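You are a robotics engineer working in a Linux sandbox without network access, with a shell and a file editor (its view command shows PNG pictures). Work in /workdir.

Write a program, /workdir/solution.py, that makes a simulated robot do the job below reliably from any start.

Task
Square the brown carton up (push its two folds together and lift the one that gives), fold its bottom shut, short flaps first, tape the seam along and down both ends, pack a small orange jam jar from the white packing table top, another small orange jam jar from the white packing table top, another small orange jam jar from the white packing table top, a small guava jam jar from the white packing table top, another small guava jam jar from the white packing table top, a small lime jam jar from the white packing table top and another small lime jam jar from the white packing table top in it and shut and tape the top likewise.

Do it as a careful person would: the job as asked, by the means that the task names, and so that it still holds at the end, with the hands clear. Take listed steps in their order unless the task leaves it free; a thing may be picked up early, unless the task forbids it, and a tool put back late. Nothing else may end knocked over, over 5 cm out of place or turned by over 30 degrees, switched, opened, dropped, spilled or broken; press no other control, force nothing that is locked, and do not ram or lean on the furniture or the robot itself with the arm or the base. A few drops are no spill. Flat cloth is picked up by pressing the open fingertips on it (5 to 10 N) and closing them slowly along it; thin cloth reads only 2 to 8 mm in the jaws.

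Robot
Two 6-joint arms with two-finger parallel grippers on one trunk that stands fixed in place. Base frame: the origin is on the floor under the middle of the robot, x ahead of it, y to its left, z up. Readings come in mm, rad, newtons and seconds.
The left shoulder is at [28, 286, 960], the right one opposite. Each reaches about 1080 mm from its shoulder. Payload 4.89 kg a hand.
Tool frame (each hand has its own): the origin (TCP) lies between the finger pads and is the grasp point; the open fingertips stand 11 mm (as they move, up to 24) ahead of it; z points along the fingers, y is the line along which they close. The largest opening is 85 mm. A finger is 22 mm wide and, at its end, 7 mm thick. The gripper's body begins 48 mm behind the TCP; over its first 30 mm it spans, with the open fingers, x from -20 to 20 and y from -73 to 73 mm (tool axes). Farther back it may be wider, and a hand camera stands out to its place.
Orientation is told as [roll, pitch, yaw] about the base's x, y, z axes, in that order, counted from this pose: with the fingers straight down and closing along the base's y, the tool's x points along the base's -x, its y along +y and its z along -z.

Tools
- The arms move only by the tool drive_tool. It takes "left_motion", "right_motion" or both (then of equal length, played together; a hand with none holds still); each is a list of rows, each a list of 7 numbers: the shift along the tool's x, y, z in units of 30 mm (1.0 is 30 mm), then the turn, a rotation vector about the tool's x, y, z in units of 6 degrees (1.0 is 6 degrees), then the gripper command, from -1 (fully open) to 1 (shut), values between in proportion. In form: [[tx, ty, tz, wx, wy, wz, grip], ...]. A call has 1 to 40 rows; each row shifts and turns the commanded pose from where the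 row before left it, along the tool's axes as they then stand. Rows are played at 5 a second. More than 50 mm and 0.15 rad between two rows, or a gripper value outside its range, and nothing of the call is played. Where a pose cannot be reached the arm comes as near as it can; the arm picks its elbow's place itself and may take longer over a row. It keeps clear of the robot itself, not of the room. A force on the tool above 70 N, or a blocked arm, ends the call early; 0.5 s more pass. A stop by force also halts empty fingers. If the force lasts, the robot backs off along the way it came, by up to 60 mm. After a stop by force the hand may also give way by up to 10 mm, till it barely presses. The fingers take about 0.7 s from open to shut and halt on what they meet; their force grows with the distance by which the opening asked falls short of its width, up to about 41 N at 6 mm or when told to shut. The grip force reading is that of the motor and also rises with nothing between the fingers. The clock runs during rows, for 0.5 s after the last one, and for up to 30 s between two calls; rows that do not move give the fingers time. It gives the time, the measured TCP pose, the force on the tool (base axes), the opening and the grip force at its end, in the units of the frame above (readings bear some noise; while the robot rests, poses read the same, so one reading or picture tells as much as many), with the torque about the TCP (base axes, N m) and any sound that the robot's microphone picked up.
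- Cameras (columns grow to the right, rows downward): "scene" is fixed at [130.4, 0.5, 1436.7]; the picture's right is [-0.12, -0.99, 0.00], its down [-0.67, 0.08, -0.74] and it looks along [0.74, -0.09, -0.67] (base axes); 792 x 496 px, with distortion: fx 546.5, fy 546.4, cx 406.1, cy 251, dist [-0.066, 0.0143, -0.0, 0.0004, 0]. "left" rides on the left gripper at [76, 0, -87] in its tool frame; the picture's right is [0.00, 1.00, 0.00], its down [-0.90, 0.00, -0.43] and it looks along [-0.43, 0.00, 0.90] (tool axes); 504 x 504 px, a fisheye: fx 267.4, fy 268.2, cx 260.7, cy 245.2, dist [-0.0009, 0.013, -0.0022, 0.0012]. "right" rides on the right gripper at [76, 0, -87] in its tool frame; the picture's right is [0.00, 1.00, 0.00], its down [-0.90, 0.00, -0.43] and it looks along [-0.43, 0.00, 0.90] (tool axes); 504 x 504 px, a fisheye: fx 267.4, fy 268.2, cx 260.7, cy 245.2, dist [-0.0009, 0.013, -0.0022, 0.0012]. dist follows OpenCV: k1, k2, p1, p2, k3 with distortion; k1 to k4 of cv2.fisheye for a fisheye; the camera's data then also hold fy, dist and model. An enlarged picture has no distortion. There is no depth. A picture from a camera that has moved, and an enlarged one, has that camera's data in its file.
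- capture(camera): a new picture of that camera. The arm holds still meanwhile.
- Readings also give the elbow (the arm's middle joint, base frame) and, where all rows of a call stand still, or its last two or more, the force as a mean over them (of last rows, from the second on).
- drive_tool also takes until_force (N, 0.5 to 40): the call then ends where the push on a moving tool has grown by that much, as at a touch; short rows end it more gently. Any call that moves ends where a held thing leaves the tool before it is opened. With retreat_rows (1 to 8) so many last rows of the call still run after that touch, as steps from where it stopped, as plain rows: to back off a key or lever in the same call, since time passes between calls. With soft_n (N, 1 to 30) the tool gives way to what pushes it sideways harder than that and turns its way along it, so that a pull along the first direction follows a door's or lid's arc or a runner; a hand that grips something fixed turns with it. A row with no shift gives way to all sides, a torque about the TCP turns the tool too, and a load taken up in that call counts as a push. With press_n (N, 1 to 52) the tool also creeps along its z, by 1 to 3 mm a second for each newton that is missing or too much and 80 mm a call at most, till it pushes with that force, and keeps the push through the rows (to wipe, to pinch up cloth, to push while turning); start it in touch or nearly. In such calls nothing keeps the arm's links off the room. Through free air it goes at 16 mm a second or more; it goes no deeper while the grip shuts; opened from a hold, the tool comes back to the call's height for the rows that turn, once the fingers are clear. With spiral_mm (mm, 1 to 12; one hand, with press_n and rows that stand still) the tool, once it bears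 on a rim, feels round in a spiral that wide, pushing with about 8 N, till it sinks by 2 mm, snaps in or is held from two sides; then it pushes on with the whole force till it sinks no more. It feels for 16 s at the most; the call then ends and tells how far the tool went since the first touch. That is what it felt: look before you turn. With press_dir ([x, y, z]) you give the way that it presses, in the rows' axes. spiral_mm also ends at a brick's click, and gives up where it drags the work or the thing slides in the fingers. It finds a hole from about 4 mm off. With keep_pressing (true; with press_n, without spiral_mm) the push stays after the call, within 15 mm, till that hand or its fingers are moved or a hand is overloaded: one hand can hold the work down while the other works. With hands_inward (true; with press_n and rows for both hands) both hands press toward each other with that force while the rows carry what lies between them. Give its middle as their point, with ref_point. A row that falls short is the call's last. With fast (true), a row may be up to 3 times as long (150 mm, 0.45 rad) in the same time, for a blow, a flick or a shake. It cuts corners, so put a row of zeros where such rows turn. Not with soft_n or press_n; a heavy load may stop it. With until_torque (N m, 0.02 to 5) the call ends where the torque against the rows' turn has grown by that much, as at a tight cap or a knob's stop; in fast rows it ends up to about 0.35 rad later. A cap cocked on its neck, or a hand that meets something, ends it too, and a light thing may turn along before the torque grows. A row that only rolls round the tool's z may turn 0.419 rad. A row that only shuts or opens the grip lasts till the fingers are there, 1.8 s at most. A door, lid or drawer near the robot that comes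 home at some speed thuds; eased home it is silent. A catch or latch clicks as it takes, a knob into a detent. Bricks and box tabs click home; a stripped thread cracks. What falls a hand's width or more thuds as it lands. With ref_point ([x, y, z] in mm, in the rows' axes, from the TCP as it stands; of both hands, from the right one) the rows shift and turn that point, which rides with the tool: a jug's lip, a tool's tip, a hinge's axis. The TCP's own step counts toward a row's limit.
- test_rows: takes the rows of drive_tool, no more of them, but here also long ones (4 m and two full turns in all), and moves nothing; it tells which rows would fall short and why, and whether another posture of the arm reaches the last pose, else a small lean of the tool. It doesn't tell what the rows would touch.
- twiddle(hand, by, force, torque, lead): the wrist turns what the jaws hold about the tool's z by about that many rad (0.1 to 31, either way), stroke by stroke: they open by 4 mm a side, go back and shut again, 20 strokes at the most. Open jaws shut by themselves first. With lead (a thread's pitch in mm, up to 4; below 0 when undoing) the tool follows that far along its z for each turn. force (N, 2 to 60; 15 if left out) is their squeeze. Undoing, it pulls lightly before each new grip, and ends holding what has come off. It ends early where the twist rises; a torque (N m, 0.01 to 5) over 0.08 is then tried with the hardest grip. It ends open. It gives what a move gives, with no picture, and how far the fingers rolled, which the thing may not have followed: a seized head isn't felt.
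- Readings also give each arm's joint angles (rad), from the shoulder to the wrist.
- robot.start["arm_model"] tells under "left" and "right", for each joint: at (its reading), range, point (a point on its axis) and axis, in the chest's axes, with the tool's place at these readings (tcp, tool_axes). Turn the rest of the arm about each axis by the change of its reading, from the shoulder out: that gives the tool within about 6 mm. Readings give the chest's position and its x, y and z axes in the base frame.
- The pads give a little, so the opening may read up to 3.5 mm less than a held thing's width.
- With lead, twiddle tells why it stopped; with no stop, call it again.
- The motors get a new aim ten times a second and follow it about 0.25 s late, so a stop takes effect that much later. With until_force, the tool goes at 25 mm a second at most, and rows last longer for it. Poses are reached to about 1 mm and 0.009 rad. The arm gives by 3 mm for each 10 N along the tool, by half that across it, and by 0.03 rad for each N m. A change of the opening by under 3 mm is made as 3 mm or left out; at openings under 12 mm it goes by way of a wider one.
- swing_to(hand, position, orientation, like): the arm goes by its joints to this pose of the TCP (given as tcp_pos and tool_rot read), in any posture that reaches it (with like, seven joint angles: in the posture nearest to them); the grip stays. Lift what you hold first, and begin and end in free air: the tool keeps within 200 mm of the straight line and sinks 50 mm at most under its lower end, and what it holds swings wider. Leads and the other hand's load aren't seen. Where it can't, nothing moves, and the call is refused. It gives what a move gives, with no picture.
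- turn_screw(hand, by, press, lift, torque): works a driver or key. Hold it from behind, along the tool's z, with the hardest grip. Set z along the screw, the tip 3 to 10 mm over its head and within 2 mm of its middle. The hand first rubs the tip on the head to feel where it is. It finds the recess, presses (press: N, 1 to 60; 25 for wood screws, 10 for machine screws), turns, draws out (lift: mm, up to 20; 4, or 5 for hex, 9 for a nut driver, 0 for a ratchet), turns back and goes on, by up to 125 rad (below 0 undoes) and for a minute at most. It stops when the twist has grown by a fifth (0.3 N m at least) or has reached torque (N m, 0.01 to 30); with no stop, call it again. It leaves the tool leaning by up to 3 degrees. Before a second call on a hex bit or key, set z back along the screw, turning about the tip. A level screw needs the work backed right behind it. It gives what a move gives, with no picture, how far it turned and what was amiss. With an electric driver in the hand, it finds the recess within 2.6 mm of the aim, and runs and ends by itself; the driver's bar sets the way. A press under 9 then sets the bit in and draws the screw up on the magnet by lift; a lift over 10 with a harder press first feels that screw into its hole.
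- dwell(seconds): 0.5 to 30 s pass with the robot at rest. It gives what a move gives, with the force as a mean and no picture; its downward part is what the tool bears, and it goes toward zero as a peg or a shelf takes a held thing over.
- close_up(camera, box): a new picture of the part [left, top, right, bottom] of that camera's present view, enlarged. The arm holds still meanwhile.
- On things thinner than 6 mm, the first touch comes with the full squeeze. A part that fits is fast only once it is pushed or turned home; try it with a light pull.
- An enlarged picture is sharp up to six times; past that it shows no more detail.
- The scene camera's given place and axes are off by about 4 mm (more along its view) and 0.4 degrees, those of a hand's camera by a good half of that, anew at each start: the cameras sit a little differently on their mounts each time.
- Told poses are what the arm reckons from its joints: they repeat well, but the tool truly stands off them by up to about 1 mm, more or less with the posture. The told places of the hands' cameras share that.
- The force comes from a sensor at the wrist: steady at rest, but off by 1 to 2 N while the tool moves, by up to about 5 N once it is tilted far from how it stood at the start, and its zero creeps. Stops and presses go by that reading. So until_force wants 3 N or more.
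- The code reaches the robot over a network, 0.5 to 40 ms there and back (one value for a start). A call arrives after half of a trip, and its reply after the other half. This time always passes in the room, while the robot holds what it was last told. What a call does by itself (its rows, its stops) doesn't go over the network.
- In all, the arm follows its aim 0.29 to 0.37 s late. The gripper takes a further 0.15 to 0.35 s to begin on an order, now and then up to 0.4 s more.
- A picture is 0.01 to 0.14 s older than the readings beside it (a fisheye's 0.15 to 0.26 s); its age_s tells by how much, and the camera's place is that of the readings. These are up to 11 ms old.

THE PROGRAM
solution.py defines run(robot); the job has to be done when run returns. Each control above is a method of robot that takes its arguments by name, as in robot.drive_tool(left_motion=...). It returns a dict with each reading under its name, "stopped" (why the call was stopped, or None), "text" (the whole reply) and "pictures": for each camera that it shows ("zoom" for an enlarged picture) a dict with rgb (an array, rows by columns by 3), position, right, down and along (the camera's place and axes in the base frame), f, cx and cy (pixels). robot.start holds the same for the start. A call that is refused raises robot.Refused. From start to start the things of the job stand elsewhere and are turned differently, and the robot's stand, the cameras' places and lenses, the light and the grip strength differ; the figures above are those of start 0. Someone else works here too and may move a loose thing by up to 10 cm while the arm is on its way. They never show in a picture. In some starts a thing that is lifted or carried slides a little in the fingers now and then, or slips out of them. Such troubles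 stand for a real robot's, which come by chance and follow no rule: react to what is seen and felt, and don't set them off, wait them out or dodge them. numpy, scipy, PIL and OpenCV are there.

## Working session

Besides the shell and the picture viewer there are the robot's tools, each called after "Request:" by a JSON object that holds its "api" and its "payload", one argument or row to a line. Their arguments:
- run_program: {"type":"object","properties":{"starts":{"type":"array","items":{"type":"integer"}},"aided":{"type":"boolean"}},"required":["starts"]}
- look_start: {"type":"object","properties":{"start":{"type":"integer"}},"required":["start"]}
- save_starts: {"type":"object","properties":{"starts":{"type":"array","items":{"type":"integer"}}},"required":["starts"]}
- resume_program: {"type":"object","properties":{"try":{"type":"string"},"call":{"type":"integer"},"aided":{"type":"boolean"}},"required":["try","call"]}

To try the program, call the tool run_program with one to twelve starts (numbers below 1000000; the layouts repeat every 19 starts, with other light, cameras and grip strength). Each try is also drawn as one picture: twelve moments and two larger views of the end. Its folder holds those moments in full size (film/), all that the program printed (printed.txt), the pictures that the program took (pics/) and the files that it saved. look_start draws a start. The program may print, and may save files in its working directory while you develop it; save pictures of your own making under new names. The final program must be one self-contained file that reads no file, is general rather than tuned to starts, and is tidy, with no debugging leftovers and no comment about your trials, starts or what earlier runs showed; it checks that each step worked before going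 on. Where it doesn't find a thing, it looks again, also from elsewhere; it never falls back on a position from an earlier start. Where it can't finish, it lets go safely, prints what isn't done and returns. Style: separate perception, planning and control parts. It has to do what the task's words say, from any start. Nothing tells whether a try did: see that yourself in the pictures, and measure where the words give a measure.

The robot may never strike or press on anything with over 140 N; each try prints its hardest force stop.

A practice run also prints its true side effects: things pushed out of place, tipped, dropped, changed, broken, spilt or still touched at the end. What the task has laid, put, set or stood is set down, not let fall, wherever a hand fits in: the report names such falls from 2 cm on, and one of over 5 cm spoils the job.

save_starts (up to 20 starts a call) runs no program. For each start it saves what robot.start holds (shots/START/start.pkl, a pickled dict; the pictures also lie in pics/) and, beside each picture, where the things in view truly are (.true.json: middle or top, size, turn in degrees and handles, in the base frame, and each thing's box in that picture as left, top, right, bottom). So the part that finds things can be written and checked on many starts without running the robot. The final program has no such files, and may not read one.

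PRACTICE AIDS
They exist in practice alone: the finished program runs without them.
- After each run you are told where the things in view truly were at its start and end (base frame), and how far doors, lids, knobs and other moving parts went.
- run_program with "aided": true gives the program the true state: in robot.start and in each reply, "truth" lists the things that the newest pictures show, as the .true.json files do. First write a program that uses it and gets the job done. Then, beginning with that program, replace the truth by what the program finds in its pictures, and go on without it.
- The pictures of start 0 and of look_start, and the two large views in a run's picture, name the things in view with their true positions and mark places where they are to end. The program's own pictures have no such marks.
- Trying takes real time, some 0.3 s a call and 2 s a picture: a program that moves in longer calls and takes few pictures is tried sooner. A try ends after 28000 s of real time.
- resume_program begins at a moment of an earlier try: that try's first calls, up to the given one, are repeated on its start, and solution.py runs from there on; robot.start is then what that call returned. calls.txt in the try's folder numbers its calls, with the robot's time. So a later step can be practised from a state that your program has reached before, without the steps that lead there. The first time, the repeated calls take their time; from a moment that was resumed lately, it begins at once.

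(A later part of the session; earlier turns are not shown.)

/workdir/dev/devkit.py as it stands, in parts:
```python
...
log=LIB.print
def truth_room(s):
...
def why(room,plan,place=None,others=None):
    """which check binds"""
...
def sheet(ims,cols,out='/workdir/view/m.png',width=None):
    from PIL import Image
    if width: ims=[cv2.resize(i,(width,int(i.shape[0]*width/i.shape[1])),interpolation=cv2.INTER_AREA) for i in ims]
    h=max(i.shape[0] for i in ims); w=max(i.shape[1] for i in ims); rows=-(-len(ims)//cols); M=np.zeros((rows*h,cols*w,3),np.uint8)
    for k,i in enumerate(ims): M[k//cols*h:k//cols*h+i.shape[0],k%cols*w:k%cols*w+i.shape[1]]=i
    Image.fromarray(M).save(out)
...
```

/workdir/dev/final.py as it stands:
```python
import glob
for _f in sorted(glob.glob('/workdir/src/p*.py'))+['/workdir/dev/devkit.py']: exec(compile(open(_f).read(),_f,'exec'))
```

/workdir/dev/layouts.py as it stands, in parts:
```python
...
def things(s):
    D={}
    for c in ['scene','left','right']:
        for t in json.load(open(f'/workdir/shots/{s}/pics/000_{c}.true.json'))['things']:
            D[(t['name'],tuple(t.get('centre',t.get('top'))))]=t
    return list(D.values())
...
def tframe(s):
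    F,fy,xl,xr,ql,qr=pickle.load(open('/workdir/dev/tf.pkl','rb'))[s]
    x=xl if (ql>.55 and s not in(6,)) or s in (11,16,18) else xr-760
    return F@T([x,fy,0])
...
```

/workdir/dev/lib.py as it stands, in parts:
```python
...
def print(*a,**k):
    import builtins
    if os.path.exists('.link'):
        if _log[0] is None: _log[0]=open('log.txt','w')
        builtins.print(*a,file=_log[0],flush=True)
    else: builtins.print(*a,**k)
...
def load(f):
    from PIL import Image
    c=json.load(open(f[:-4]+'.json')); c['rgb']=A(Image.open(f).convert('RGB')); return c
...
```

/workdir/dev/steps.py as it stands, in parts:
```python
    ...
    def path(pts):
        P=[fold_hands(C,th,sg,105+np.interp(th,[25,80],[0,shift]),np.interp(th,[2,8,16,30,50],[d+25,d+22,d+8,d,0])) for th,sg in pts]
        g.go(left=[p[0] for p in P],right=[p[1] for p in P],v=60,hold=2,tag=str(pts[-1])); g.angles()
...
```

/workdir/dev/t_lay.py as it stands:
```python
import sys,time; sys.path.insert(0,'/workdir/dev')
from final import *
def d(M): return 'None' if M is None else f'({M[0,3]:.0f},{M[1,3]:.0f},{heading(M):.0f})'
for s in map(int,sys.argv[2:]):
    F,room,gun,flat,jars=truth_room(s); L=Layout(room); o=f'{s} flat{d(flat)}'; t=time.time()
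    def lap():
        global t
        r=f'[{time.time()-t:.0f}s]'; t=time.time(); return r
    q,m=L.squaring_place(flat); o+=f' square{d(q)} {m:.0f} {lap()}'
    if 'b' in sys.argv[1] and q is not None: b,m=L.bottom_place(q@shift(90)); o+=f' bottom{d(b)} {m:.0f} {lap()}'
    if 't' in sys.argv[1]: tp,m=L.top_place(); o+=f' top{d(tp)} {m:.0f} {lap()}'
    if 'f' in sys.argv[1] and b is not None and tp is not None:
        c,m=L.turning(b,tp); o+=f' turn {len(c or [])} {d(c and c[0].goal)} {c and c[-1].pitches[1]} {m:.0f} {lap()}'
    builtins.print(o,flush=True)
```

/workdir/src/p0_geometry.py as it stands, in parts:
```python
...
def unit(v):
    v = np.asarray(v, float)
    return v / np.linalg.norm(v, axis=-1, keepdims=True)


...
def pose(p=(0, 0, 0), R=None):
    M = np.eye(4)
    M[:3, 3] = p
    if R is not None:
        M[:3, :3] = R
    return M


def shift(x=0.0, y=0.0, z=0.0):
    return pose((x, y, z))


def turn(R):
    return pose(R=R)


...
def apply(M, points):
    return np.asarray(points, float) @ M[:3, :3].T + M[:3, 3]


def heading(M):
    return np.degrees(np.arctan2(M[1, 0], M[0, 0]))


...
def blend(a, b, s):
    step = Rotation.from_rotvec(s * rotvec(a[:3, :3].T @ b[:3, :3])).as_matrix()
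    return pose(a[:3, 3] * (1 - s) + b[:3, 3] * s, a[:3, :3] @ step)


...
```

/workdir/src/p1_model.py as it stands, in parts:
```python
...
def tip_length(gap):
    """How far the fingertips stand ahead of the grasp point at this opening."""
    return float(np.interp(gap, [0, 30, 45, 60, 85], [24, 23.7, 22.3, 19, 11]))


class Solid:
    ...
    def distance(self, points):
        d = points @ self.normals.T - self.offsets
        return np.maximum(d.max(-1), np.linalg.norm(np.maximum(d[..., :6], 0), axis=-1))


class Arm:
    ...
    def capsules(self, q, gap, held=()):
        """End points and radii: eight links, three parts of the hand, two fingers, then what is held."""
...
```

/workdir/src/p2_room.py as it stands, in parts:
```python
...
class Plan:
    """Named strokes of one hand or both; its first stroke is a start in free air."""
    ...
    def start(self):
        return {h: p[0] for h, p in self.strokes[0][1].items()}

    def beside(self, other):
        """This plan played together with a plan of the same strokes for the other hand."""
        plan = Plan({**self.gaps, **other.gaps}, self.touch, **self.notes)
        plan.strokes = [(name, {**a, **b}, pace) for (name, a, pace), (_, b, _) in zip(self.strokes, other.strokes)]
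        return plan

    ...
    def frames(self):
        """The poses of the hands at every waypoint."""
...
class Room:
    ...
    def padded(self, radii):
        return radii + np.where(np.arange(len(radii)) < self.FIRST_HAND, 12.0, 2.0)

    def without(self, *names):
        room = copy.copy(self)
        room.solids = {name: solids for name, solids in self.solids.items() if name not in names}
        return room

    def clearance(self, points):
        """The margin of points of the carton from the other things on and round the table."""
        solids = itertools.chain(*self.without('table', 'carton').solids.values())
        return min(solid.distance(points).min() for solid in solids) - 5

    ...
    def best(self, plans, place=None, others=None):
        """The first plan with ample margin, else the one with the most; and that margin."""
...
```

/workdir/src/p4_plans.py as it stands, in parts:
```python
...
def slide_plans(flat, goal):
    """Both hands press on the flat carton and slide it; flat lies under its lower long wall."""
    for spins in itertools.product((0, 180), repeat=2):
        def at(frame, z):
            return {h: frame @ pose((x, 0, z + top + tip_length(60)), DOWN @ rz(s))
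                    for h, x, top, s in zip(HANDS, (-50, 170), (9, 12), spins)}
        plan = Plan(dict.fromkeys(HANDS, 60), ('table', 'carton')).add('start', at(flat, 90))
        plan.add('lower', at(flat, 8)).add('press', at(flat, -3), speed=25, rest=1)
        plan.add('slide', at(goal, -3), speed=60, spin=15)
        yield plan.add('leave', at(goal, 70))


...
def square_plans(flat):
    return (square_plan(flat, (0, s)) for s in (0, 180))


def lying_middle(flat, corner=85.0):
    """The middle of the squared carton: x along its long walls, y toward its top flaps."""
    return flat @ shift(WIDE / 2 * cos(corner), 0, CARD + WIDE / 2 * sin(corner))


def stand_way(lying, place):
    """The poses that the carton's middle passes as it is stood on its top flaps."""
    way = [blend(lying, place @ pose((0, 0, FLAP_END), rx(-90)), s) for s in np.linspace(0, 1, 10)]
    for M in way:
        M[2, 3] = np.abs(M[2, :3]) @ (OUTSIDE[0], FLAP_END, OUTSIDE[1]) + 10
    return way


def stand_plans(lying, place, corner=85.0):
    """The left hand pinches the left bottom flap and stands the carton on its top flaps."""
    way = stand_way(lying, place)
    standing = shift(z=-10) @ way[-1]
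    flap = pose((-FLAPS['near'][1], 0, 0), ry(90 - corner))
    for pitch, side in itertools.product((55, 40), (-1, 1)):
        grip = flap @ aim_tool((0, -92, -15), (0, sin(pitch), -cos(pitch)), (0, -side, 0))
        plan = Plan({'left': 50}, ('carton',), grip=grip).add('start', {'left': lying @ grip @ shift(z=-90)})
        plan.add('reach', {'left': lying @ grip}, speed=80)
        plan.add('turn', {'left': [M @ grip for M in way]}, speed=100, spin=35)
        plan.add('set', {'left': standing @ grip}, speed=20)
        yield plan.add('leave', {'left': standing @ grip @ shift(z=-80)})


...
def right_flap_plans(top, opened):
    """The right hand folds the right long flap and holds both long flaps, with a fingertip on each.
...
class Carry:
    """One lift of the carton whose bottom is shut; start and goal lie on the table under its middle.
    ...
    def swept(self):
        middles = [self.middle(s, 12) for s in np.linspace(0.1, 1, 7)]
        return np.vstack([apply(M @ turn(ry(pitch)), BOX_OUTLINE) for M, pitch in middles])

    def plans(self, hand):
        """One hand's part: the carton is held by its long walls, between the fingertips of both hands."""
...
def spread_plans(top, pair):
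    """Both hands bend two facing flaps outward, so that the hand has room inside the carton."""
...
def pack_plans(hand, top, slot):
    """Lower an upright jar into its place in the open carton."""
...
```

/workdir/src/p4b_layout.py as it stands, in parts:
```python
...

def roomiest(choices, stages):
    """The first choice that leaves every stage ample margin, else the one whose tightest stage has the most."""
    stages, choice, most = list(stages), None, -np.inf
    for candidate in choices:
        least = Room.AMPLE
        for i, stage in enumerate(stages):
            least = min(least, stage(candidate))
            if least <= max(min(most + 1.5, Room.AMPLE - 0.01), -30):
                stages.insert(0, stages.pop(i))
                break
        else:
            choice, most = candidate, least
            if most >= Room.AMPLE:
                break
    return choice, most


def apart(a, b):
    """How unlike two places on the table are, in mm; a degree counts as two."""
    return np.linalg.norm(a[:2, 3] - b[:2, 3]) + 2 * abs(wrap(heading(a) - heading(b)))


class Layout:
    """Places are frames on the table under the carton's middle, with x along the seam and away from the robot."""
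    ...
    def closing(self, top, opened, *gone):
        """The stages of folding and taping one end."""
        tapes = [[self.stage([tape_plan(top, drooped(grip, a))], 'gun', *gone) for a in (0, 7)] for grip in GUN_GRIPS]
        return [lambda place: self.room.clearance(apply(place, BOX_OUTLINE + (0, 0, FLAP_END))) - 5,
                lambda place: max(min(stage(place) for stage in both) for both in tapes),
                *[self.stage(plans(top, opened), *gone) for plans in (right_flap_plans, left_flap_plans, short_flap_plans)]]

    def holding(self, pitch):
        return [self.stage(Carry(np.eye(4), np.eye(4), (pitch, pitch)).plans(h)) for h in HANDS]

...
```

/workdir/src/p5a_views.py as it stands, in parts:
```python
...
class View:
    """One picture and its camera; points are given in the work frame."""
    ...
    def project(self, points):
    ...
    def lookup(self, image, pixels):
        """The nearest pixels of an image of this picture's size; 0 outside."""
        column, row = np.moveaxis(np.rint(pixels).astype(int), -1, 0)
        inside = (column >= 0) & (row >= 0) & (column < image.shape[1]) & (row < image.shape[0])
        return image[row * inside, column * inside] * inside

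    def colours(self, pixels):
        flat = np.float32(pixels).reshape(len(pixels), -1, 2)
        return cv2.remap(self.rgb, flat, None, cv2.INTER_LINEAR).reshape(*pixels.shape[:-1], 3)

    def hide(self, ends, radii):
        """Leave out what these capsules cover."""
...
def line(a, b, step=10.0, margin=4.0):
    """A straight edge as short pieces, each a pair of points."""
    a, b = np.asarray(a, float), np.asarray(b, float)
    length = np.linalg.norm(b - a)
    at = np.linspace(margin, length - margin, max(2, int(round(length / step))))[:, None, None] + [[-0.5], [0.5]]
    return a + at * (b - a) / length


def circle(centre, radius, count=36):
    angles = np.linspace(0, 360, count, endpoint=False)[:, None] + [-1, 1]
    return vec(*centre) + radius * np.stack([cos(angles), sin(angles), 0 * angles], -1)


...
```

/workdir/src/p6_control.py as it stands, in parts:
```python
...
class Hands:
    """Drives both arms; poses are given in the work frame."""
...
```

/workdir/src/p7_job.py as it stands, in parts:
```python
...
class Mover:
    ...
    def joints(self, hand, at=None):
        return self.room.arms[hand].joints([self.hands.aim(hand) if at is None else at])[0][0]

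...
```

```bash
cd /workdir && cat > dev/t_prof.py <<'E'
import sys,time; sys.path.insert(0,'/workdir/dev')
from final import *
P=builtins.print
for s in (3,7,4):
    F,room,gun,flat,jars=truth_room(s); L=Layout(room)
    P(s,'gun',gun[:2,3],heading(gun),'jars',sorted(p[:2].round().tolist() for _,p in jars)[:4],'start clear',{n:round(min(x.distance(apply(flat,FLAT_OUTLINE)).min() for x in S)) for n,S in room.solids.items()})
    for g in (pose((290,150,0)),pose((280,150,0),rz(10)),pose((290,110,0),rz(20)),pose((290,190,0),rz(-10))):
        P(' sq',[why(room,p) for p in square_plans(g)],'slide',[why(room,p) for p in slide_plans(flat,g)][:2],[round(room.clearance(apply(blend(flat,g,t),FLAT_OUTLINE))) for t in (0,.2,.4,.7,1)])
p=next(square_plans(pose((290,150,0)))); A=room.arms['left']; q,_=A.joints(p.frames['left']); e,r=A.capsules(q,30); pts=e[:,:,:1]+room.ALONG*(e[:,:,1:]-e[:,:,:1])
for k,S in enumerate(room.solids['gun']):
    D=S.distance(pts).min(-1)-room.padded(r); i,j=np.unravel_index(D.argmin(),D.shape); P('gun solid',k,'frame',i,'of',len(q),'part',j,D.min().round())
E
export OMP_NUM_THREADS=1 OPENBLAS_NUM_THREADS=1; timeout 300 python3 dev/t_prof.py;  (timeout 400 python3 dev/t_lay.py bt 13 17 & timeout 400 python3 dev/t_lay.py bt 16 18; wait)
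```

```text
3 gun [ 91.4 202.9] 96.00000000000001 jars [[586.0, 322.0], [588.0, 63.0], [601.0, 151.0], [609.0, 228.0]] start clear {'table': 0, 'around': 217, 'leaflet': 7, 'gun': 57, 'jars': 12}
 sq ['l gun 1', 'l gun 1'] slide ['r lim3 -19', 'r lim3 -19'] [2, 10, 14, 22, 28]
 sq ['l gun 1', 'l gun 1'] slide ['r lim3 -19', 'r lim3 -19'] [2, 16, 25, 21, 22]
 sq ['l gun 1', 'l gun 1'] slide ['r lim3 -19', 'r lim3 -19'] [2, 16, 20, 12, 4]
 sq ['l gun -9', 'l gun -9'] slide ['r lim3 -19', 'r lim3 -19'] [2, 7, 7, 14, 29]
7 gun [ 98. 200.] 95.0 jars [[565.0, 144.0], [580.0, 50.0], [598.0, 220.0], [610.0, 320.0]] start clear {'table': 0, 'around': 202, 'leaflet': 0, 'gun': 49, 'jars': 2}
 sq ['r jars -11', 'r jars -11'] slide ['r reach 31', 'r reach 31'] [-5, -2, -3, 0, 5]
 sq ['r jars -7', 'r jars -7'] slide ['r reach 31', 'r reach 31'] [-5, -2, -1, 4, 7]
 sq ['r jars -3', 'r jars -3'] slide ['r reach 31', 'r reach 31'] [-5, -5, -5, -5, -5]
 sq ['r jars -11', 'r jars -11'] slide ['r reach 31', 'r reach 31'] [-5, 1, 0, 4, 7]
4 gun [ 99.5 190.4] 94.0 jars [[485.0, 304.0], [567.0, 225.0], [580.0, 67.0], [593.0, 156.0]] start clear {'table': 0, 'around': 204, 'leaflet': 120, 'gun': 59, 'jars': 3}
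 sq ['l gun 1', 'l gun 1'] slide ['l gun 49', 'l gun 49'] [-2, -5, -5, -4, 7]
 sq ['r jars -1', 'r jars -1'] slide ['r jars 49', 'r jars 49'] [-2, -5, -4, 9, -5]
 sq ['l gun 1', 'l gun 1'] slide ['r jars 54', 'r jars 51'] [-2, -5, -1, -5, -5]
 sq ['l gun -9', 'l gun -9'] slide ['l gun 45', 'l gun 45'] [-2, -5, -5, -5, -5]
gun solid 0 frame 25 of 42 part 9 1.0
gun solid 1 frame 25 of 42 part 9 8.0
gun solid 2 frame 2 of 42 part 8 67.0
13 flat(302,186,0) square(310,130,20) 7 [9s] bottom(280,132,150) -6 [4s] top(340,195,140) 4 [27s]
16 flat(324,198,-9) square(290,150,-10) 1 [9s] bottom(310,132,150) 14 [28s] top(310,165,140) 14 [10s]
17 flat(309,203,-2) square(290,70,10) 3 [7s] bottom(400,108,85) 14 [18s] top(370,108,95) 6 [3s]
18 flat(313,177,-26) square(310,190,-20) -27 [6s] bottom(280,105,170) 14 [23s] top(280,199,130) 7 [32s]
```

```bash
cd /workdir && python3 - <<'E'
p='/workdir/src/p4b_layout.py'; s=open(p).read()
old=s[s.index("def roomiest"):s.index("def apart")]
new='''def roomiest(choices, stages, enough=12.0):
    """The first choice that leaves every stage enough margin, else about the one whose tightest stage has the most."""
    stages, choice, most = list(stages), None, -30.0
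    for candidate in choices:
        least = np.inf
        for i, stage in enumerate(stages):
            least = min(least, stage(candidate))
            if least < min(most + 1.5, enough):
                stages.insert(0, stages.pop(i))
                break
        else:
            choice, most = candidate, least
            if most >= enough:
                break
    return choice, most


'''
s=s.replace(old,new); open(p,'w').write(s)
p='/workdir/src/p4_plans.py'; s=open(p).read()
old=s[s.index("    for spins in itertools.product((0, 180), repeat=2):\n        def at(frame, z)"):s.index("        plan = Plan(dict.fromkeys(HANDS, 60)")]
new='''    for spots, spins in itertools.product((((-50, 0), (170, 0)), ((-60, -20), (120, -30)), ((0, 20), (200, 0))),
                                          itertools.product((0, 180), repeat=2)):
        def at(frame, z):
            return {h: frame @ pose((x, y, z + np.interp(x, [-50, 170], [9, 12]) + tip_length(60)), DOWN @ rz(spin))
                    for h, (x, y), spin in zip(HANDS, spots, spins)}

'''
s=s.replace(old,new); open(p,'w').write(s)
E
cat > dev/t_prof.py <<'E'
import sys,time; sys.path.insert(0,'/workdir/dev')
from final import *
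P=builtins.print
for s in (3,18):
    F,room,gun,flat,jars=truth_room(s); L=Layout(room)
    P(s,'gun',gun[:2,3],heading(gun),'jars',sorted(p[:2].round().tolist() for _,p in jars)[:4],'start clear',{n:round(min(x.distance(apply(flat,FLAT_OUTLINE)).min() for x in S)) for n,S in room.solids.items()})
    for g in (pose((290,150,0)),pose((290,190,0),rz(-20))):
        P(' sq',[why(room,p) for p in square_plans(g)],'slide',[why(room,p) for p in slide_plans(flat,g)],[round(room.clearance(apply(blend(flat,g,t),FLAT_OUTLINE))) for t in (0,.2,.4,.7,1)])
F,room,gun,flat,jars=truth_room(8); L=Layout(room)
for g in (pose((310,110,0),rz(30)),pose((290,150,0),rz(0))):
  for Q0 in (pose((310,132,0),rz(150)),pose((340,195,0),rz(140)),pose((400,165,0),rz(140))):
    P([round(st(Q0)) for st in L.closing(BOTTOM_UP,0)],[[why(room,p) for p in stand_plans(lying_middle(g@shift(90)),Q)]+[round(room.clearance(np.vstack([apply(M,TUBE_OUTLINE) for M in stand_way(lying_middle(g@shift(90)),Q)[1:]])))] for Q in (Q0,Q0@turn(rz(180)))])
E
export OMP_NUM_THREADS=1 OPENBLAS_NUM_THREADS=1; timeout 300 python3 dev/t_prof.py
```

```text
3 gun [ 91.4 202.9] 96.00000000000001 jars [[586.0, 322.0], [588.0, 63.0], [601.0, 151.0], [609.0, 228.0]] start clear {'table': 0, 'around': 217, 'leaflet': 7, 'gun': 57, 'jars': 12}
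 sq ['l gun 1', 'l gun 1'] slide ['r lim3 -19', 'r lim3 -19', 'r lim3 -19', 'r lim3 -19', 'r reach 24', 'r reach 24', 'pair -10', 'r reach 24', 'r lim3 -19', 'r lim3 -19', 'r lim3 -19', 'r lim3 -19'] [2, 10, 14, 22, 28]
 sq ['l gun -6', 'l gun -6'] slide ['r lim3 -19', 'r lim3 -19', 'r lim3 -19', 'r lim3 -19', 'r reach 24', 'r reach 24', 'pair -10', 'r reach 24', 'r lim3 -19', 'r lim3 -19', 'r lim3 -19', 'r lim3 -19'] [2, 3, 2, 21, 17]
18 gun [ 91.8 192.7] 95.0 jars [[518.0, 283.0], [596.0, 65.0], [597.0, 135.0], [604.0, 227.0]] start clear {'table': 0, 'around': 192, 'leaflet': 26, 'gun': 40, 'jars': 3}
 sq ['l gun 1', 'l gun 1'] slide ['r self -27', 'r self -27', 'r self -27', 'r self -27', 'r self -21', 'r self -21', 'r self -21', 'r self -21', 'r self -41', 'r self -41', 'r self -41', 'r self -41'] [-2, 9, 8, 13, -5]
 sq ['r self -25', 'r self -25'] slide ['r self -27', 'r self -27', 'r self -27', 'r self -27', 'r self -21', 'r self -21', 'r self -21', 'r self -21', 'r self -41', 'r self -41', 'r self -41', 'r self -41'] [-2, 5, 14, 13, 13]
[29, 15, 15, 15, 14] [['l self -29', 'l jump -500', 'l self -6', 'l jump -500', 26], ['l self -29', 'l self -49', 'l reach -31', 'l reach -31', 29]]
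[20, 15, 15, 15, 14] [['l self -29', 'l jump -500', 'l self -6', 'l jump -500', 23], ['l reach -53', 'l reach -53', 'l reach -117', 'l reach -117', 23]]
[50, 15, 15, 15, 14] [['l self -29', 'l jump -500', 'l self -6', 'l jump -500', 29], ['l reach -84', 'l reach -84', 'l reach -148', 'l reach -148', 45]]
[29, 15, 15, 15, 14] [['l self -26', 'l jump -500', 'l self -2', 'l jump -500', 28], ['l self -26', 'l self -49', 'l reach -31', 'l reach -31', 29]]
[20, 15, 15, 15, 14] [['l self -26', 'l jump -500', 'l self -2', 'l jump -500', 23], ['l reach -53', 'l reach -53', 'l reach -117', 'l reach -117', 23]]
[50, 15, 15, 15, 14] [['l self -26', 'l jump -500', 'l self -2', 'l jump -500', 51], ['l reach -84', 'l reach -84', 'l reach -148', 'l reach -148', 46]]
```

```bash
cd /workdir && python3 - <<'E'
p='/workdir/src/p4_plans.py'; s=open(p).read()
old=s[s.index("    for spots, spins in itertools.product((((-50"):s.index("        plan = Plan(dict.fromkeys(HANDS, 60)")]
new='''    for y, right, spins in itertools.product((0, -30, 35, 75), (170, 120), ((0, 0), (0, 180), (180, 180))):
        def at(frame, z):
            return {h: frame @ pose((x, y, z + top + tip_length(60)), DOWN @ rz(spin))
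                    for h, x, top, spin in zip(HANDS, (-55, right), (9, 12), spins)}

'''
s=s.replace(old,new)
s=s.replace("itertools.product((55, 40), (-1, 1))","itertools.product((55, 40, 28), (-1, 1))")
open(p,'w').write(s)
E
export OMP_NUM_THREADS=1 OPENBLAS_NUM_THREADS=1; (timeout 560 python3 dev/t_lay.py btf 13 18 3 0 1 2 4 5 6  & timeout 560 python3 dev/t_lay.py btf 8 16 7 9 10 11 12 14 15 17; wait)
```

```text
13 flat(302,186,0) square(310,130,20) 7 [10s] bottom(310,132,150) 13 [1s] top(340,195,140) 4 [28s] turn 4 (280,145,120) -180 -16 [22s]
8 flat(305,183,0) square(310,110,30) 8 [9s] bottom(310,132,150) 11 [6s] top(310,195,140) 5 [32s] turn 4 (280,141,110) -180 5 [33s]
16 flat(324,198,-9) square(290,150,-10) 1 [10s] bottom(310,132,150) 14 [1s] top(310,165,140) 14 [6s] turn 4 (310,121,110) -180 16 [28s]
18 flat(313,177,-26) square(290,130,0) 1 [10s] bottom(310,132,150) 12 [1s] top(280,199,130) 7 [33s] turn 2 (280,141,110) -180 4 [31s]
7 flat(310,241,-12) square(270,150,10) -0 [5s] bottom(370,108,95) 14 [1s] top(400,108,95) 14 [2s] turn 2 (400,138,75) 180 13 [3s]
9 flat(336,135,-8) square(310,130,30) 14 [4s] bottom(430,138,105) 14 [0s] top(430,138,105) 14 [0s] turn 2 (370,138,75) 180 14 [2s]
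3 flat(307,247,-1) square(310,170,-20) 3 [8s] bottom(430,108,85) 14 [1s] top(370,108,95) 14 [1s] turn 2 (340,138,75) 180 14 [6s]
10 flat(332,184,-6) square(310,90,30) 4 [8s] bottom(400,118,105) 14 [2s] top(310,123,115) 7 [6s] turn 4 (400,138,75) 180 13 [17s]
0 flat(307,171,5) square(290,90,20) 11 [8s] bottom(370,108,85) 13 [1s] top(310,108,95) 6 [3s] turn 4 (430,138,75) 180 14 [15s]
11 flat(344,128,-4) square(310,110,30) 12 [5s] bottom(430,138,105) 14 [0s] top(400,118,105) 14 [1s] turn 2 (370,138,75) 180 14 [3s]
1 flat(309,147,-3) square(290,150,0) 1 [6s] bottom(280,138,105) 14 [1s] top(280,138,105) 14 [1s] turn 2 (310,138,75) -180 17 [2s]
12 flat(314,106,10) square(290,110,30) 5 [8s] bottom(340,138,105) 14 [1s] top(340,118,105) 14 [1s] turn 2 (370,138,75) 180 12 [1s]
2 flat(328,116,1) square(310,170,-30) 6 [5s] bottom(460,108,95) 14 [2s] top(430,118,105) 13 [1s] turn 2 (400,138,75) 180 14 [3s]
14 flat(310,161,-4) square(290,70,10) 1 [8s] bottom(370,138,105) 14 [0s] top(370,118,105) 14 [1s] turn 2 (370,138,75) 180 12 [1s]
4 flat(314,109,-7) square(290,130,-10) 0 [5s] bottom(430,108,95) 12 [1s] top(340,118,105) 14 [1s] turn 2 (370,138,75) 180 12 [4s]
15 flat(312,110,24) square(312,110,24) 9 [9s] bottom(460,138,105) 13 [1s] top(430,123,115) 14 [2s] turn 2 (430,138,75) 180 14 [2s]
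5 flat(313,159,23) square(310,130,20) 4 [5s] bottom(280,118,105) 12 [2s] top(400,118,105) 12 [1s] turn 2 (340,138,75) 180 17 [5s]
17 flat(309,203,-2) square(290,70,10) 3 [7s] bottom(400,108,85) 14 [1s] top(370,108,95) 6 [3s] turn 2 (430,138,75) 180 12 [2s]
6 flat(342,183,19) square(310,190,-30) 2 [7s] bottom(310,128,95) 13 [1s] top(370,108,95) 14 [2s] turn 2 (400,138,75) 180 12 [1s]
```

```bash
cd /workdir && cat > dev/t_prof.py <<'E'
import sys,time; sys.path.insert(0,'/workdir/dev')
from final import *
P=builtins.print
for s,Q in ((0,pose((310,108,0),rz(95))),(13,pose((340,195,0),rz(140))),(10,pose((310,123,0),rz(115)))):
    F,room,gun,flat,jars=truth_room(s); L=Layout(room)
    P(s,[round(st(Q)) for st in L.closing(UPRIGHT,52,'jars')+L.holding(180)],[why(room,room.best(spread_plans(UPRIGHT,p),Q)[0],Q) for p in SPREAD_PAIRS],[why(room.without('jars'),room.without('jars').best(pack_plans('right',UPRIGHT,p),Q)[0],Q) for p in JAR_SLOTS],why(room,room.best(right_flap_plans(UPRIGHT,52),Q)[0],Q))
F,room,gun,flat,jars=truth_room(13); L=Layout(room)
for Q in [pose((u,v,0),rz(a)) for u,v in ((280,145),(340,150),(340,210),(400,210)) for a in (60,80,100,120)]:
    o=[]
    for pit in ((0,-90),(-90,-180),(0,90),(90,180)):
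        c=Carry(Q,Q,pit); pl=Plan.beside(*[room.best(c.plans(h))[0] for h in HANDS]); o.append(f'{why(room,pl)}/{room.clearance(c.swept()):.0f}')
    P(Q[:2,3],round(heading(Q)),o)
E
export OMP_NUM_THREADS=1 OPENBLAS_NUM_THREADS=1; timeout 300 python3 dev/t_prof.py
```

```text
0 [78, 7, 14, 15, 14, 15, 15] ['l leaflet 31', 'pair 54'] ['r reach 38', 'r lim6 61', 'r reach 73', 'r table 96', 'r table 92', 'r reach 62', 'r table 96'] r reach 14
13 [20, 15, 15, 15, 14, 15, 5] ['r self 4', 'r leaflet 31'] ['r self 75', 'r self 22', 'r lim3 80', 'r self 23', 'r lim3 67', 'r leaflet 73', 'r lim3 62'] r leaflet 18
10 [36, 15, 7, 15, 14, 15, 15] ['l leaflet 25', 'l lim3 50'] ['r reach 57', 'r table 96', 'r gun 79', 'r table 96', 'r table 92', 'r reach 75', 'r table 96'] r reach 7
[280. 145.] 60 ['r self -89/24', 'r self -84/16', 'r self -84/7', 'r self -78/4']
[280. 145.] 80 ['r self 13/43', 'l gun -1/41', 'r jars 8/41', 'r self -22/41']
[280. 145.] 100 ['r self 25/43', 'l gun 3/36', 'r self 25/45', 'l self -21/44']
[280. 145.] 120 ['l gun 30/7', 'l self 1/5', 'l gun 25/21', 'l gun -18/12']
[340. 150.] 60 ['r self -103/61', 'r self -17/57', 'r self -103/67', 'r self -103/59']
[340. 150.] 80 ['r self 9/71', 'l gun 12/63', 'r self 10/95', 'r jars -11/76']
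[340. 150.] 100 ['r self 16/71', 'l gun 12/63', 'r self 16/95', 'l gun 6/76']
[340. 150.] 120 ['pair 9/61', 'r table 1/57', 'pair 8/80', 'pair -5/65']
[340. 210.] 60 ['l gun 3/5', 'l gun -11/2', 'r self 0/24', 'r self -61/9']
[340. 210.] 80 ['r around 30/14', 'l gun 2/8', 'r around 23/37', 'l gun 2/19']
[340. 210.] 100 ['l self 36/14', 'r table 11/8', 'l self 36/37', 'l gun -4/19']
[340. 210.] 120 ['r leaflet 10/5', 'r around -24/2', 'r leaflet 6/24', 'r around -17/9']
[400. 210.] 60 ['l leaflet -8/5', 'l leaflet -33/2', 'l leaflet -12/24', 'r self -87/9']
[400. 210.] 80 ['l leaflet 18/14', 'r self -4/8', 'l leaflet 18/37', 'r self -1/19']
[400. 210.] 100 ['r leaflet 14/14', 'r jars -8/8', 'r leaflet 11/37', 'l gun 3/19']
[400. 210.] 120 ['r around -26/5', 'r around -30/2', 'r around -21/24', 'pair -41/9']
```

```bash
cd /workdir && python3 - <<'E'
import json
for t in json.load(open('shots/12/pics/000_left.true.json'))['things']:
    if 'jar' not in t['name'] and 'top flap' not in t['name']: print({k:v for k,v in t.items() if k not in('box',)})
E
sed -n '/def run/,$p' runs/035_start12/solution.py; sed -n '/def run/,$p' runs/036_start12/solution.py; grep -n "def angles" -A12 dev/lib.py; grep -n "def body" -A10 dev/lib.py
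```

```text
{'name': 'brown carton', 'centre': [582.0, 14.0, 742.0], 'size': [210.0, 86.0, 4.0], 'yaw': -35.0, 'tilt': 0, 'foot_top_z': [740.0, 743.0]}
{'name': 'brown carton inside', 'top': [560.0, -16.0, 813.0], 'size': [198.0, 128.0], 'yaw': -35.0}
{'name': 'brown carton back bottom flap', 'centre': [650.0, -131.0, 751.0], 'handles': [[662.0, -173.0, 751.0]], 'moves': 'turns', 'axis': [0.82, -0.58, 0.0], 'pivot': [671.0, -102.0, 751.0], 'now': 0.0, 'shut_open': [90.0, 0.0]}
{'name': 'red tape gun', 'centre': [492.0, 234.0, 769.0], 'size': [307.0, 125.0, 58.0], 'yaw': 50.0, 'tilt': 0, 'foot_top_z': [740.0, 798.0], 'handles': [[446.0, 151.0, 769.0]]}
{'name': 'brown carton left wall', 'centre': [553.0, 34.0, 748.0], 'moves': 'turns', 'axis': [-0.58, -0.82, 0.0], 'pivot': [610.0, -6.0, 749.0], 'now': 2.0, 'shut_open': [90.0, 0.0]}
{'name': 'brown carton back wall', 'centre': [696.0, -67.0, 751.0], 'moves': 'turns', 'axis': [-0.58, -0.82, 0.0], 'pivot': [781.0, -127.0, 749.0], 'now': 178.0, 'shut_open': [90.0, 0.0]}
{'name': 'brown carton front bottom flap', 'centre': [536.0, -50.0, 742.0], 'handles': [[493.0, -53.0, 742.0]], 'moves': 'turns', 'axis': [-0.82, 0.58, 0.0], 'pivot': [557.0, -21.0, 742.0], 'now': 0.0, 'shut_open': [90.0, 0.0]}
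def run(robot):
    F,room,gun,flat,jars=truth_room(12)
    g=Dev(robot); g.resume(34,218); m=Mover(g,room)
    look=lambda:g.zoom(12,[330,130,80],170)
    def seen():
        c,yaw,_=g.place(); R=rz(wrap(yaw-110,180)+110); return pose(c*(1,1,0)+R@(0,71.75,0)+(0,0,83.75),R)
    try:
        top=pose((297.5,122.1,83.75),rz(110))
        room.solids['carton']=carton_solids(top,52)
        left=sorted(jars,key=lambda j:JAR_ORDER.index(j[0]))[5:]
        def pick(p,leans):
            room.solids['jars']=jar_solids([q for _,q in left]); room.solids['jar']=jar_solids([p])
            plan=m.choose(pick_plans('right',p,leans),'pick'); m.begin(plan); g.play(plan,'reach'); g.grip({'right':0}); g.play(plan,'lift')
            del room.solids['jar']; m.held['right']=jar_parts(plan.notes['grip']); return plan.notes['grip']
        def put(plans):
            plan=m.choose(plans,'put'); log(why(room,plan)); m.begin(plan); g.play(plan,'lower','set')
            g.grip({'right':49}); del m.held['right']; g.play(plan,'leave')
        for slot,leans in zip(JAR_SLOTS[5:],((15,-15),(45,-45))):
            kind,p=left.pop(0); grip=pick(p,leans)
            put(put_plans('right',shift(600,90),grip,range(0,360,30),80,('table',))); g.zoom(12,[600,90,30],100); g.show('jar')
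            pick(vec(600,90,0),(0,)); put(pack_plans('right',top,slot))
        m.make_way('right'); look(); g.show('jar'); top=seen(); log(top[:3,3],heading(top))
        plan=m.choose(short_flap_plans(top,52),'short'); log(why(room,plan)); m.begin(plan); g.play(plan,'lower'); look(); g.play(plan,'fold'); look(); g.play(plan,'bridge','leave'); look()
        plan=m.choose(left_flap_plans(top,52),'left',True); log(why(room,plan)); m.begin(plan); g.play(plan,'lower'); look(); g.play(plan,'fold','press'); look()
    except Trouble as e: log('TROUBLE',e); look()
    g.end()
def run(robot):
    F,room,gun,flat,jars=truth_room(12)
    g=Dev(robot); g.resume(35,272); m=Mover(g,room)
    look=lambda:g.zoom(12,[300,130,80],190)
    try:
        top=pose((297.5,122.1,83.75),rz(110))
        room.solids['carton']=carton_solids(top,52); room.solids['jars']=[]
        left=next(left_flap_plans(top,52))
        g.move({'right':shift(z=98)@g.aim('right')})
        right=m.choose(right_flap_plans(top,52),'right',True); log(why(room,right)); m.begin(right); g.play(right,'lower'); look(); g.play(right,'fold'); look(); g.play(right,'hold'); g.play(left,'leave'); look()
        room.solids['carton']=carton_solids(top,shut=True)
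        gp=m.choose([gun_plan(gun,GUN_GRIPS[0])],'gun',True); log(why(room,gp)); m.begin(gp); g.play(gp,'reach'); g.grip({'left':0}); g.play(gp,'lift')
        c=GUN_GRIPS[0][:3,3]; G2=pose(c,ry(-5))@pose(-c)@GUN_GRIPS[0]
        del room.solids['gun']; m.held['left']=carried(G2,GUN_PARTS)
        plan=tape_plan(top,G2); log(why(room,plan)); m.begin(plan); g.play(plan,'near'); look(); g.play(plan,'on','up'); look()
        g.play(right,'aside'); look(); g.play(plan,'along'); look(); g.play(plan,'over','down'); look()
        for t in (-44,-40,-36,-32):
            g.play(plan,f'cut {t}')
            if any('snap' in x for x in g.sounds): break
        g.play(plan,'leave'); look(); log(len(g.sounds),g.sounds[-3:])
    except Trouble as e: log('TROUBLE',e); look()
    g.end()
151:    def angles(s):
152-        print('      ',s.body(),' '.join(f"{''.join(w[0] for w in t['name'].split()[2:])}={t['now']:.1f}" for t in sorted(s.truth or [],key=lambda t:t['name'].split()[-2:]+t['name'].split()) if 'now' in t))
153-def project(c,P):
154-    d=A(P,float)-A(c['position']); x,y,z=d@A(c['right']),d@A(c['down']),d@A(c['along'])
155-    m=c.get('model'); k=c.get('dist')
156-    if m=='fisheye':
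157-        r=np.hypot(x,y)+1e-9; t=np.arctan2(r,z); td=t*(1+k[0]*t**2+k[1]*t**4+k[2]*t**6+k[3]*t**8); a,b=x/r*td,y/r*td
158-    else:
159-        a,b=x/z,y/z
160-        if m:
161-            r2=a*a+b*b; g=1+k[0]*r2+k[1]*r2**2+k[4]*r2**3
162-            a,b=a*g+2*k[2]*a*b+k[3]*(r2+2*a*a),b*g+k[2]*(r2+2*b*b)+2*k[3]*a*b
163-    return np.stack([c['cx']+c['f']*a,c['cy']+c.get('fy',c['f'])*b],-1)
148:    def body(s,name='brown carton'):
149-        for t in s.truth:
150-            if t['name']==name: return f"c{ap(inv(s.F),t['centre'])} yaw{t['yaw']-np.degrees(np.arctan2(s.F[1,0],s.F[0,0])):.0f} tilt{t['tilt']}"
151-    def angles(s):
152-        print('      ',s.body(),' '.join(f"{''.join(w[0] for w in t['name'].split()[2:])}={t['now']:.1f}" for t in sorted(s.truth or [],key=lambda t:t['name'].split()[-2:]+t['name'].split()) if 'now' in t))
153-def project(c,P):
154-    d=A(P,float)-A(c['position']); x,y,z=d@A(c['right']),d@A(c['down']),d@A(c['along'])
155-    m=c.get('model'); k=c.get('dist')
156-    if m=='fisheye':
157-        r=np.hypot(x,y)+1e-9; t=np.arctan2(r,z); td=t*(1+k[0]*t**2+k[1]*t**4+k[2]*t**6+k[3]*t**8); a,b=x/r*td,y/r*td
158-    else:
```

```bash
cd /workdir && cat > dev/t_show.py <<'E'
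import sys; sys.path.insert(0,'/workdir/dev')
from final import *
ims=[]
for s in map(int,sys.argv[1:]):
    P=pickle.load(open(f'/workdir/shots/{s}/start.pkl','rb'))['pictures']
    ims.append(np.hstack([P['left']['rgb'][:496],P['right']['rgb'][:496],P['scene']['rgb']]))
sheet(ims,1,width=1500)
E
python3 dev/t_show.py 3 8 10 17
```

```text
(no output)
```

View /workdir/view/m.png

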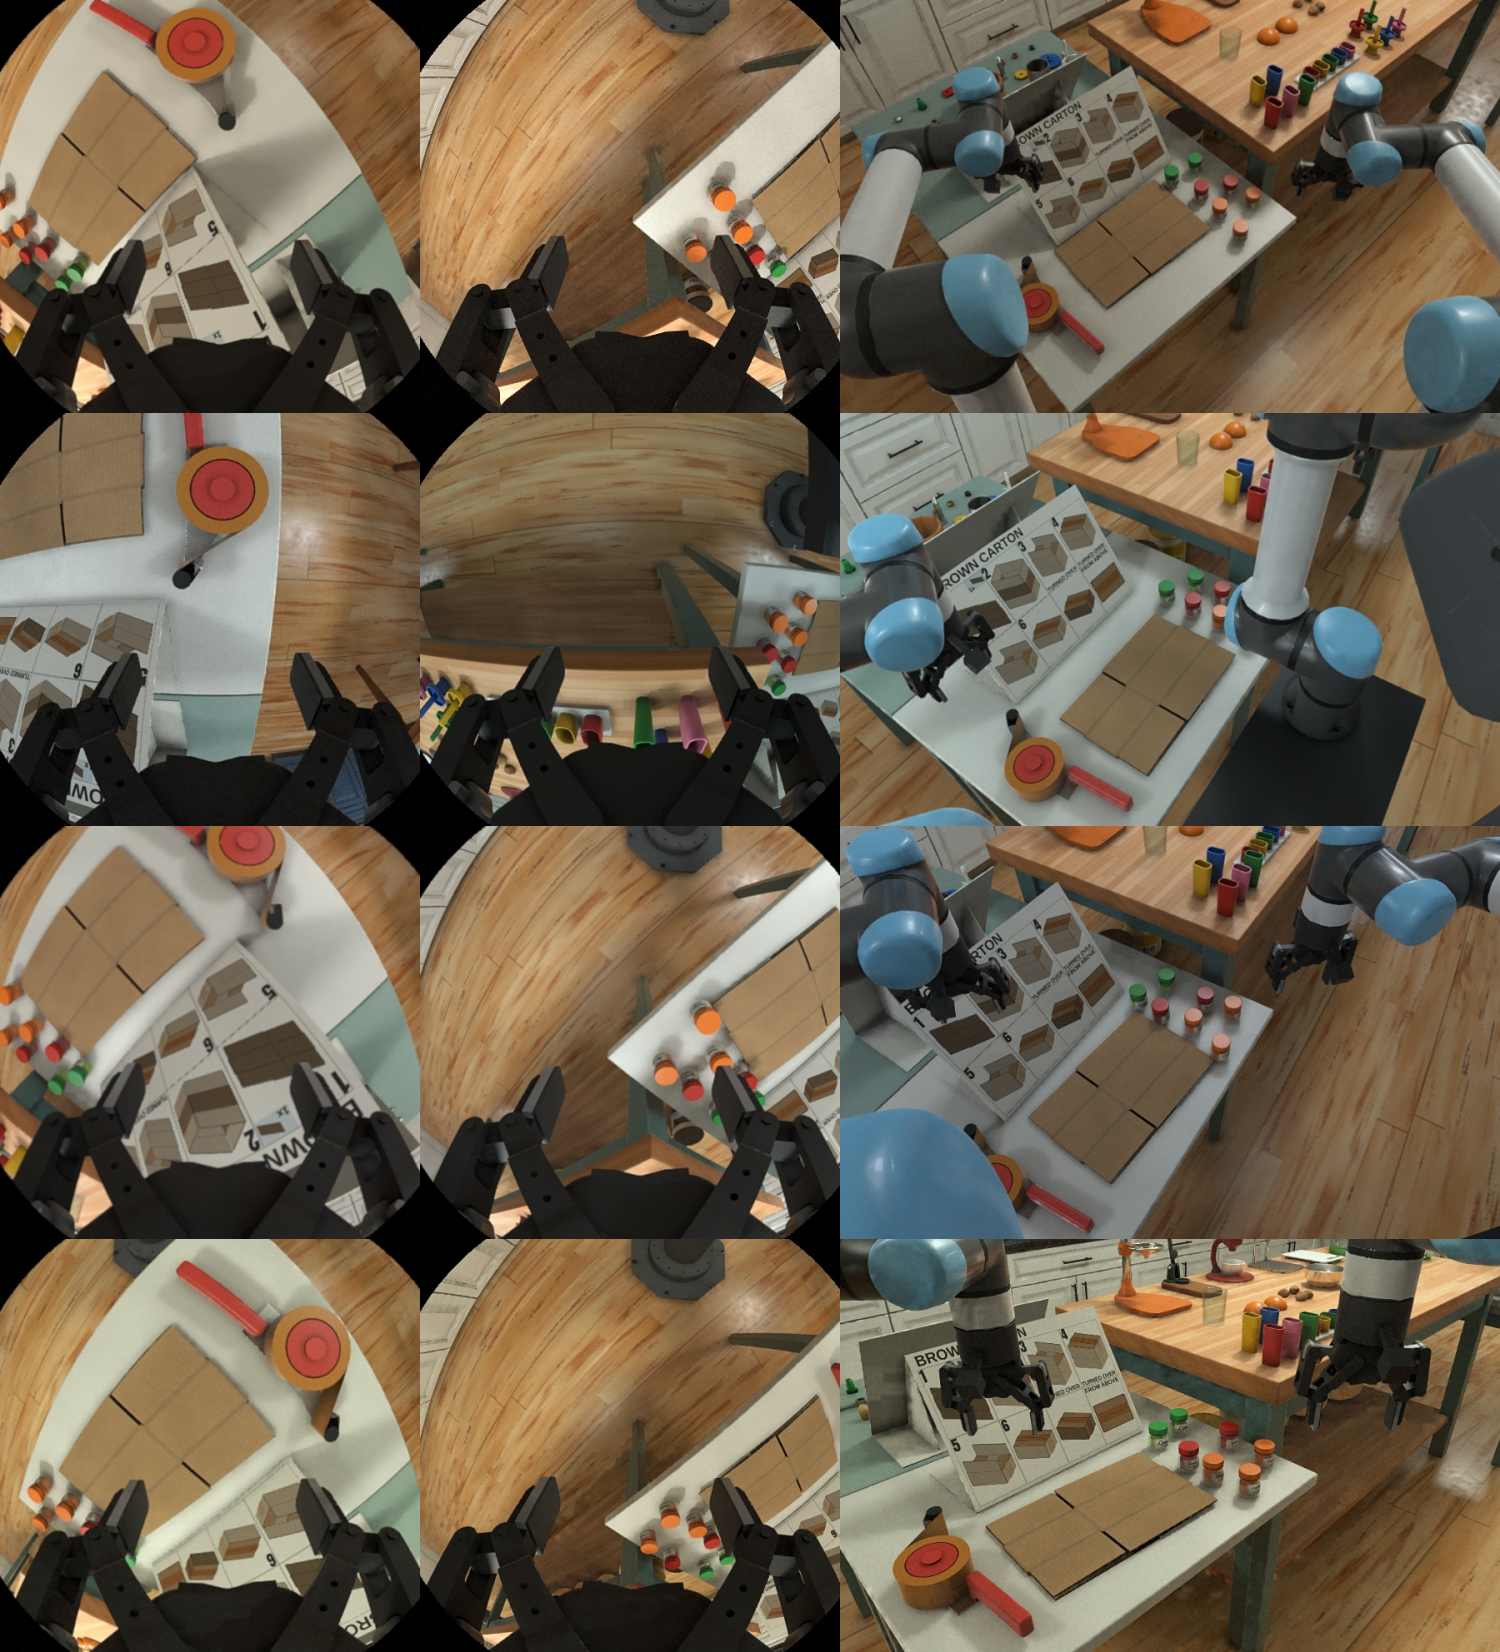

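```bash
cd /workdir && cat > dev/t_col.py <<'E'
import sys; sys.path.insert(0,'/workdir/dev')
from final import *
import matplotlib; matplotlib.use('Agg')
E
python3 -c "import matplotlib" 2>&1 | tail -1; cat > dev/t_col.py <<'E'
import sys; sys.path.insert(0,'/workdir/dev')
from final import *
np.set_printoptions(precision=2)
def chroma(rgb):
    l=np.log(rgb+4); return np.stack([l[...,0]-l[...,1],l[...,1]-l[...,2]],-1)
def white(v):
    c=chroma(v.rgb[::3,::3]); g=v.rgb[::3,::3].min(-1); ok=(g>np.percentile(g,70))&(v.rgb[::3,::3].max(-1)<250); w=np.zeros(2)
    for r in (.3,.15,.1): w=np.median(c[ok&(np.linalg.norm(c-w,axis=-1)<r)],0)
    return w
D={}; W=[]
for s in range(19):
    F,room,gun,flat,jars=truth_room(s); S=pickle.load(open(f'/workdir/shots/{s}/start.pkl','rb')); H=Hands(type('R',(),dict(start=S))); H.frame=F
    for cam,p in S['pictures'].items():
        v=View(p,F); w=white(v); W.append(w)
        for h in HANDS:
            A=room.arms[h]; e,r=A.capsules(A.joints([H.pose(h)])[0],85)
            if h==cam: v.hide(e[0,[8,11,12]],r[[8,11,12]]+4)
            else: v.hide(e[0],r+8)
        G=np.array([(x,y,0) for x in np.linspace(-1,1,7) for y in np.linspace(-1,1,7)])
        pts=dict(card=apply(flat,G*(150,100,0)+(70,0,9)),table=np.vstack([G*(25,60,0)+(185,90,0),G*(30,60,0)+(60,450,0),G*(20,20,0)+(730,30,0)]),floor=G*(300,100,0)+(400,-200,0),gunred=apply(gun,G*(22,22,0)+(36,9,52)),handle=apply(gun,G*(50,5,0)+(-90,-18,46)),roll=apply(gun,circle((36,9,52),45).mean(1)))
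        for k,q in jars: pts[k]=np.vstack([pts.get(k,np.zeros((0,3))),G*(8,8,0)+q+(0,0,52)])
        for k,P in pts.items():
            uv=v.project(P); ok=v.lookup(v.clear,uv)>0
            if ok.sum()>5:
                c=v.colours(uv)[ok]; D.setdefault(k,[]).append(np.c_[chroma(c)-w,c.max(1)])
builtins.print('white',np.percentile(W,[0,50,100],axis=0).T)
for k,L in D.items():
    a=np.vstack(L); med=np.array([np.median(x,0) for x in L])
    builtins.print(f'{k:7}',len(L),'a',np.percentile(a[:,0],[3,15,50,85,97]),'b',np.percentile(a[:,1],[3,15,50,85,97]),'v',np.percentile(a[:,2],[3,50,97]).round(),'| med a',np.percentile(med[:,0],[0,100]),'b',np.percentile(med[:,1],[0,100]))
E
python3 dev/t_col.py
```

```text
ModuleNotFoundError: No module named 'matplotlib'
white [[-0.07  0.01  0.12]
 [ 0.02  0.1   0.19]]
card    57 a [0.17 0.18 0.2  0.21 0.22] b [0.24 0.26 0.27 0.29 0.29] v [104. 147. 193.] | med a [0.16 0.21] b [0.24 0.29]
table   57 a [-0.04 -0.02 -0.01  0.01  0.22] b [-0.05 -0.02 -0.01  0.01  0.27] v [121. 188. 253.] | med a [-0.04  0.01] b [-0.08  0.01]
floor   44 a [-0.04  0.01  0.22  0.28  0.34] b [-0.05 -0.01  0.29  0.38  0.45] v [ 31. 133. 210.] | med a [-0.03  0.29] b [-0.04  0.41]
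gunred  35 a [0.32 0.57 0.89 1.03 1.07] b [-0.03 -0.    0.06  0.1   0.39] v [114. 165. 219.] | med a [0.31 1.06] b [-0.03  0.13]
handle  34 a [0.04 0.45 0.87 1.01 1.08] b [-0.03 -0.01  0.04  0.09  0.11] v [107. 162. 229.] | med a [0.01 1.08] b [-0.03  0.1 ]
roll    36 a [-0.01  0.26  0.39  0.43  0.8 ] b [-0.02  0.15  0.58  0.73  0.77] v [ 97. 161. 209.] | med a [-0.22  0.43] b [-0.14  0.76]
orange  53 a [0.23 0.37 0.54 0.61 0.63] b [0.07 0.25 0.64 0.83 0.9 ] v [160. 217. 254.] | med a [0.17 0.63] b [0.06 0.9 ]
guava   49 a [0.34 0.54 0.97 1.16 1.24] b [-0.05 -0.02  0.05  0.09  0.17] v [102. 170. 227.] | med a [0.05 1.24] b [-0.05  0.14]
lime    42 a [-0.97 -0.9  -0.68 -0.38  0.09] b [0.14 0.28 0.51 0.62 0.65] v [ 77. 140. 215.] | med a [-0.98 -0.13] b [0.25 0.65]
```

```bash
cd /workdir && cat > dev/t_leaf.py <<'E'
import sys; sys.path.insert(0,'/workdir/dev')
from final import *
ims=[]
for s,cam in ((3,'scene'),(8,'scene'),(12,'scene'),(10,'left')):
    F=LY.tframe(s); S=pickle.load(open(f'/workdir/shots/{s}/start.pkl','rb'))
    t=[t for t in LY.things(s) if t['name']=='carton leaflet'][0]; builtins.print(t)
    foot=inv(F)@pose((*t['centre'][:2],740),rz(t['yaw']))@shift(0,-96.5,0)
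    v=View(S['pictures'][cam],F)
    X,Y=np.meshgrid(np.arange(-240,240,.7),np.arange(310,-30,-.7)); d=unit((0,110,265))
    P=apply(foot,X[...,None]*vec(1,0,0)+Y[...,None]*d); im=np.clip(v.colours(v.project(P))*1.3,0,255).astype(np.uint8)
    for x in range(-200,201,50): cv2.line(im,(int((x+240)/.7),0),(int((x+240)/.7),999),(0,0,255),1)
    for y in range(0,301,50): cv2.line(im,(0,int((310-y)/.7)),(999,int((310-y)/.7)),(0,0,255),1)
    ims.append(im)
sheet(ims,2)
E
python3 dev/t_leaf.py
```

```text
{'name': 'carton leaflet', 'centre': [919.0, 326.0, 873.0], 'size': [420.0, 193.0, 265.0], 'yaw': -43.0, 'tilt': 0, 'foot_top_z': [740.0, 1005.0], 'box': [386, 202, 569, 469]}Traceback (most recent call last):
  File "/workdir/dev/t_leaf.py", line 6, in <module>
    t=[t for t in LY.things(s) if t['name']=='carton leaflet'][0]; builtins.print(t)
      ~~~~~~~~~~~~~~~~~~~~~~~~~~~~~~~~~~~~~~~~~~~~~~~~~~~~~~~~^^^
IndexError: list index out of range
```

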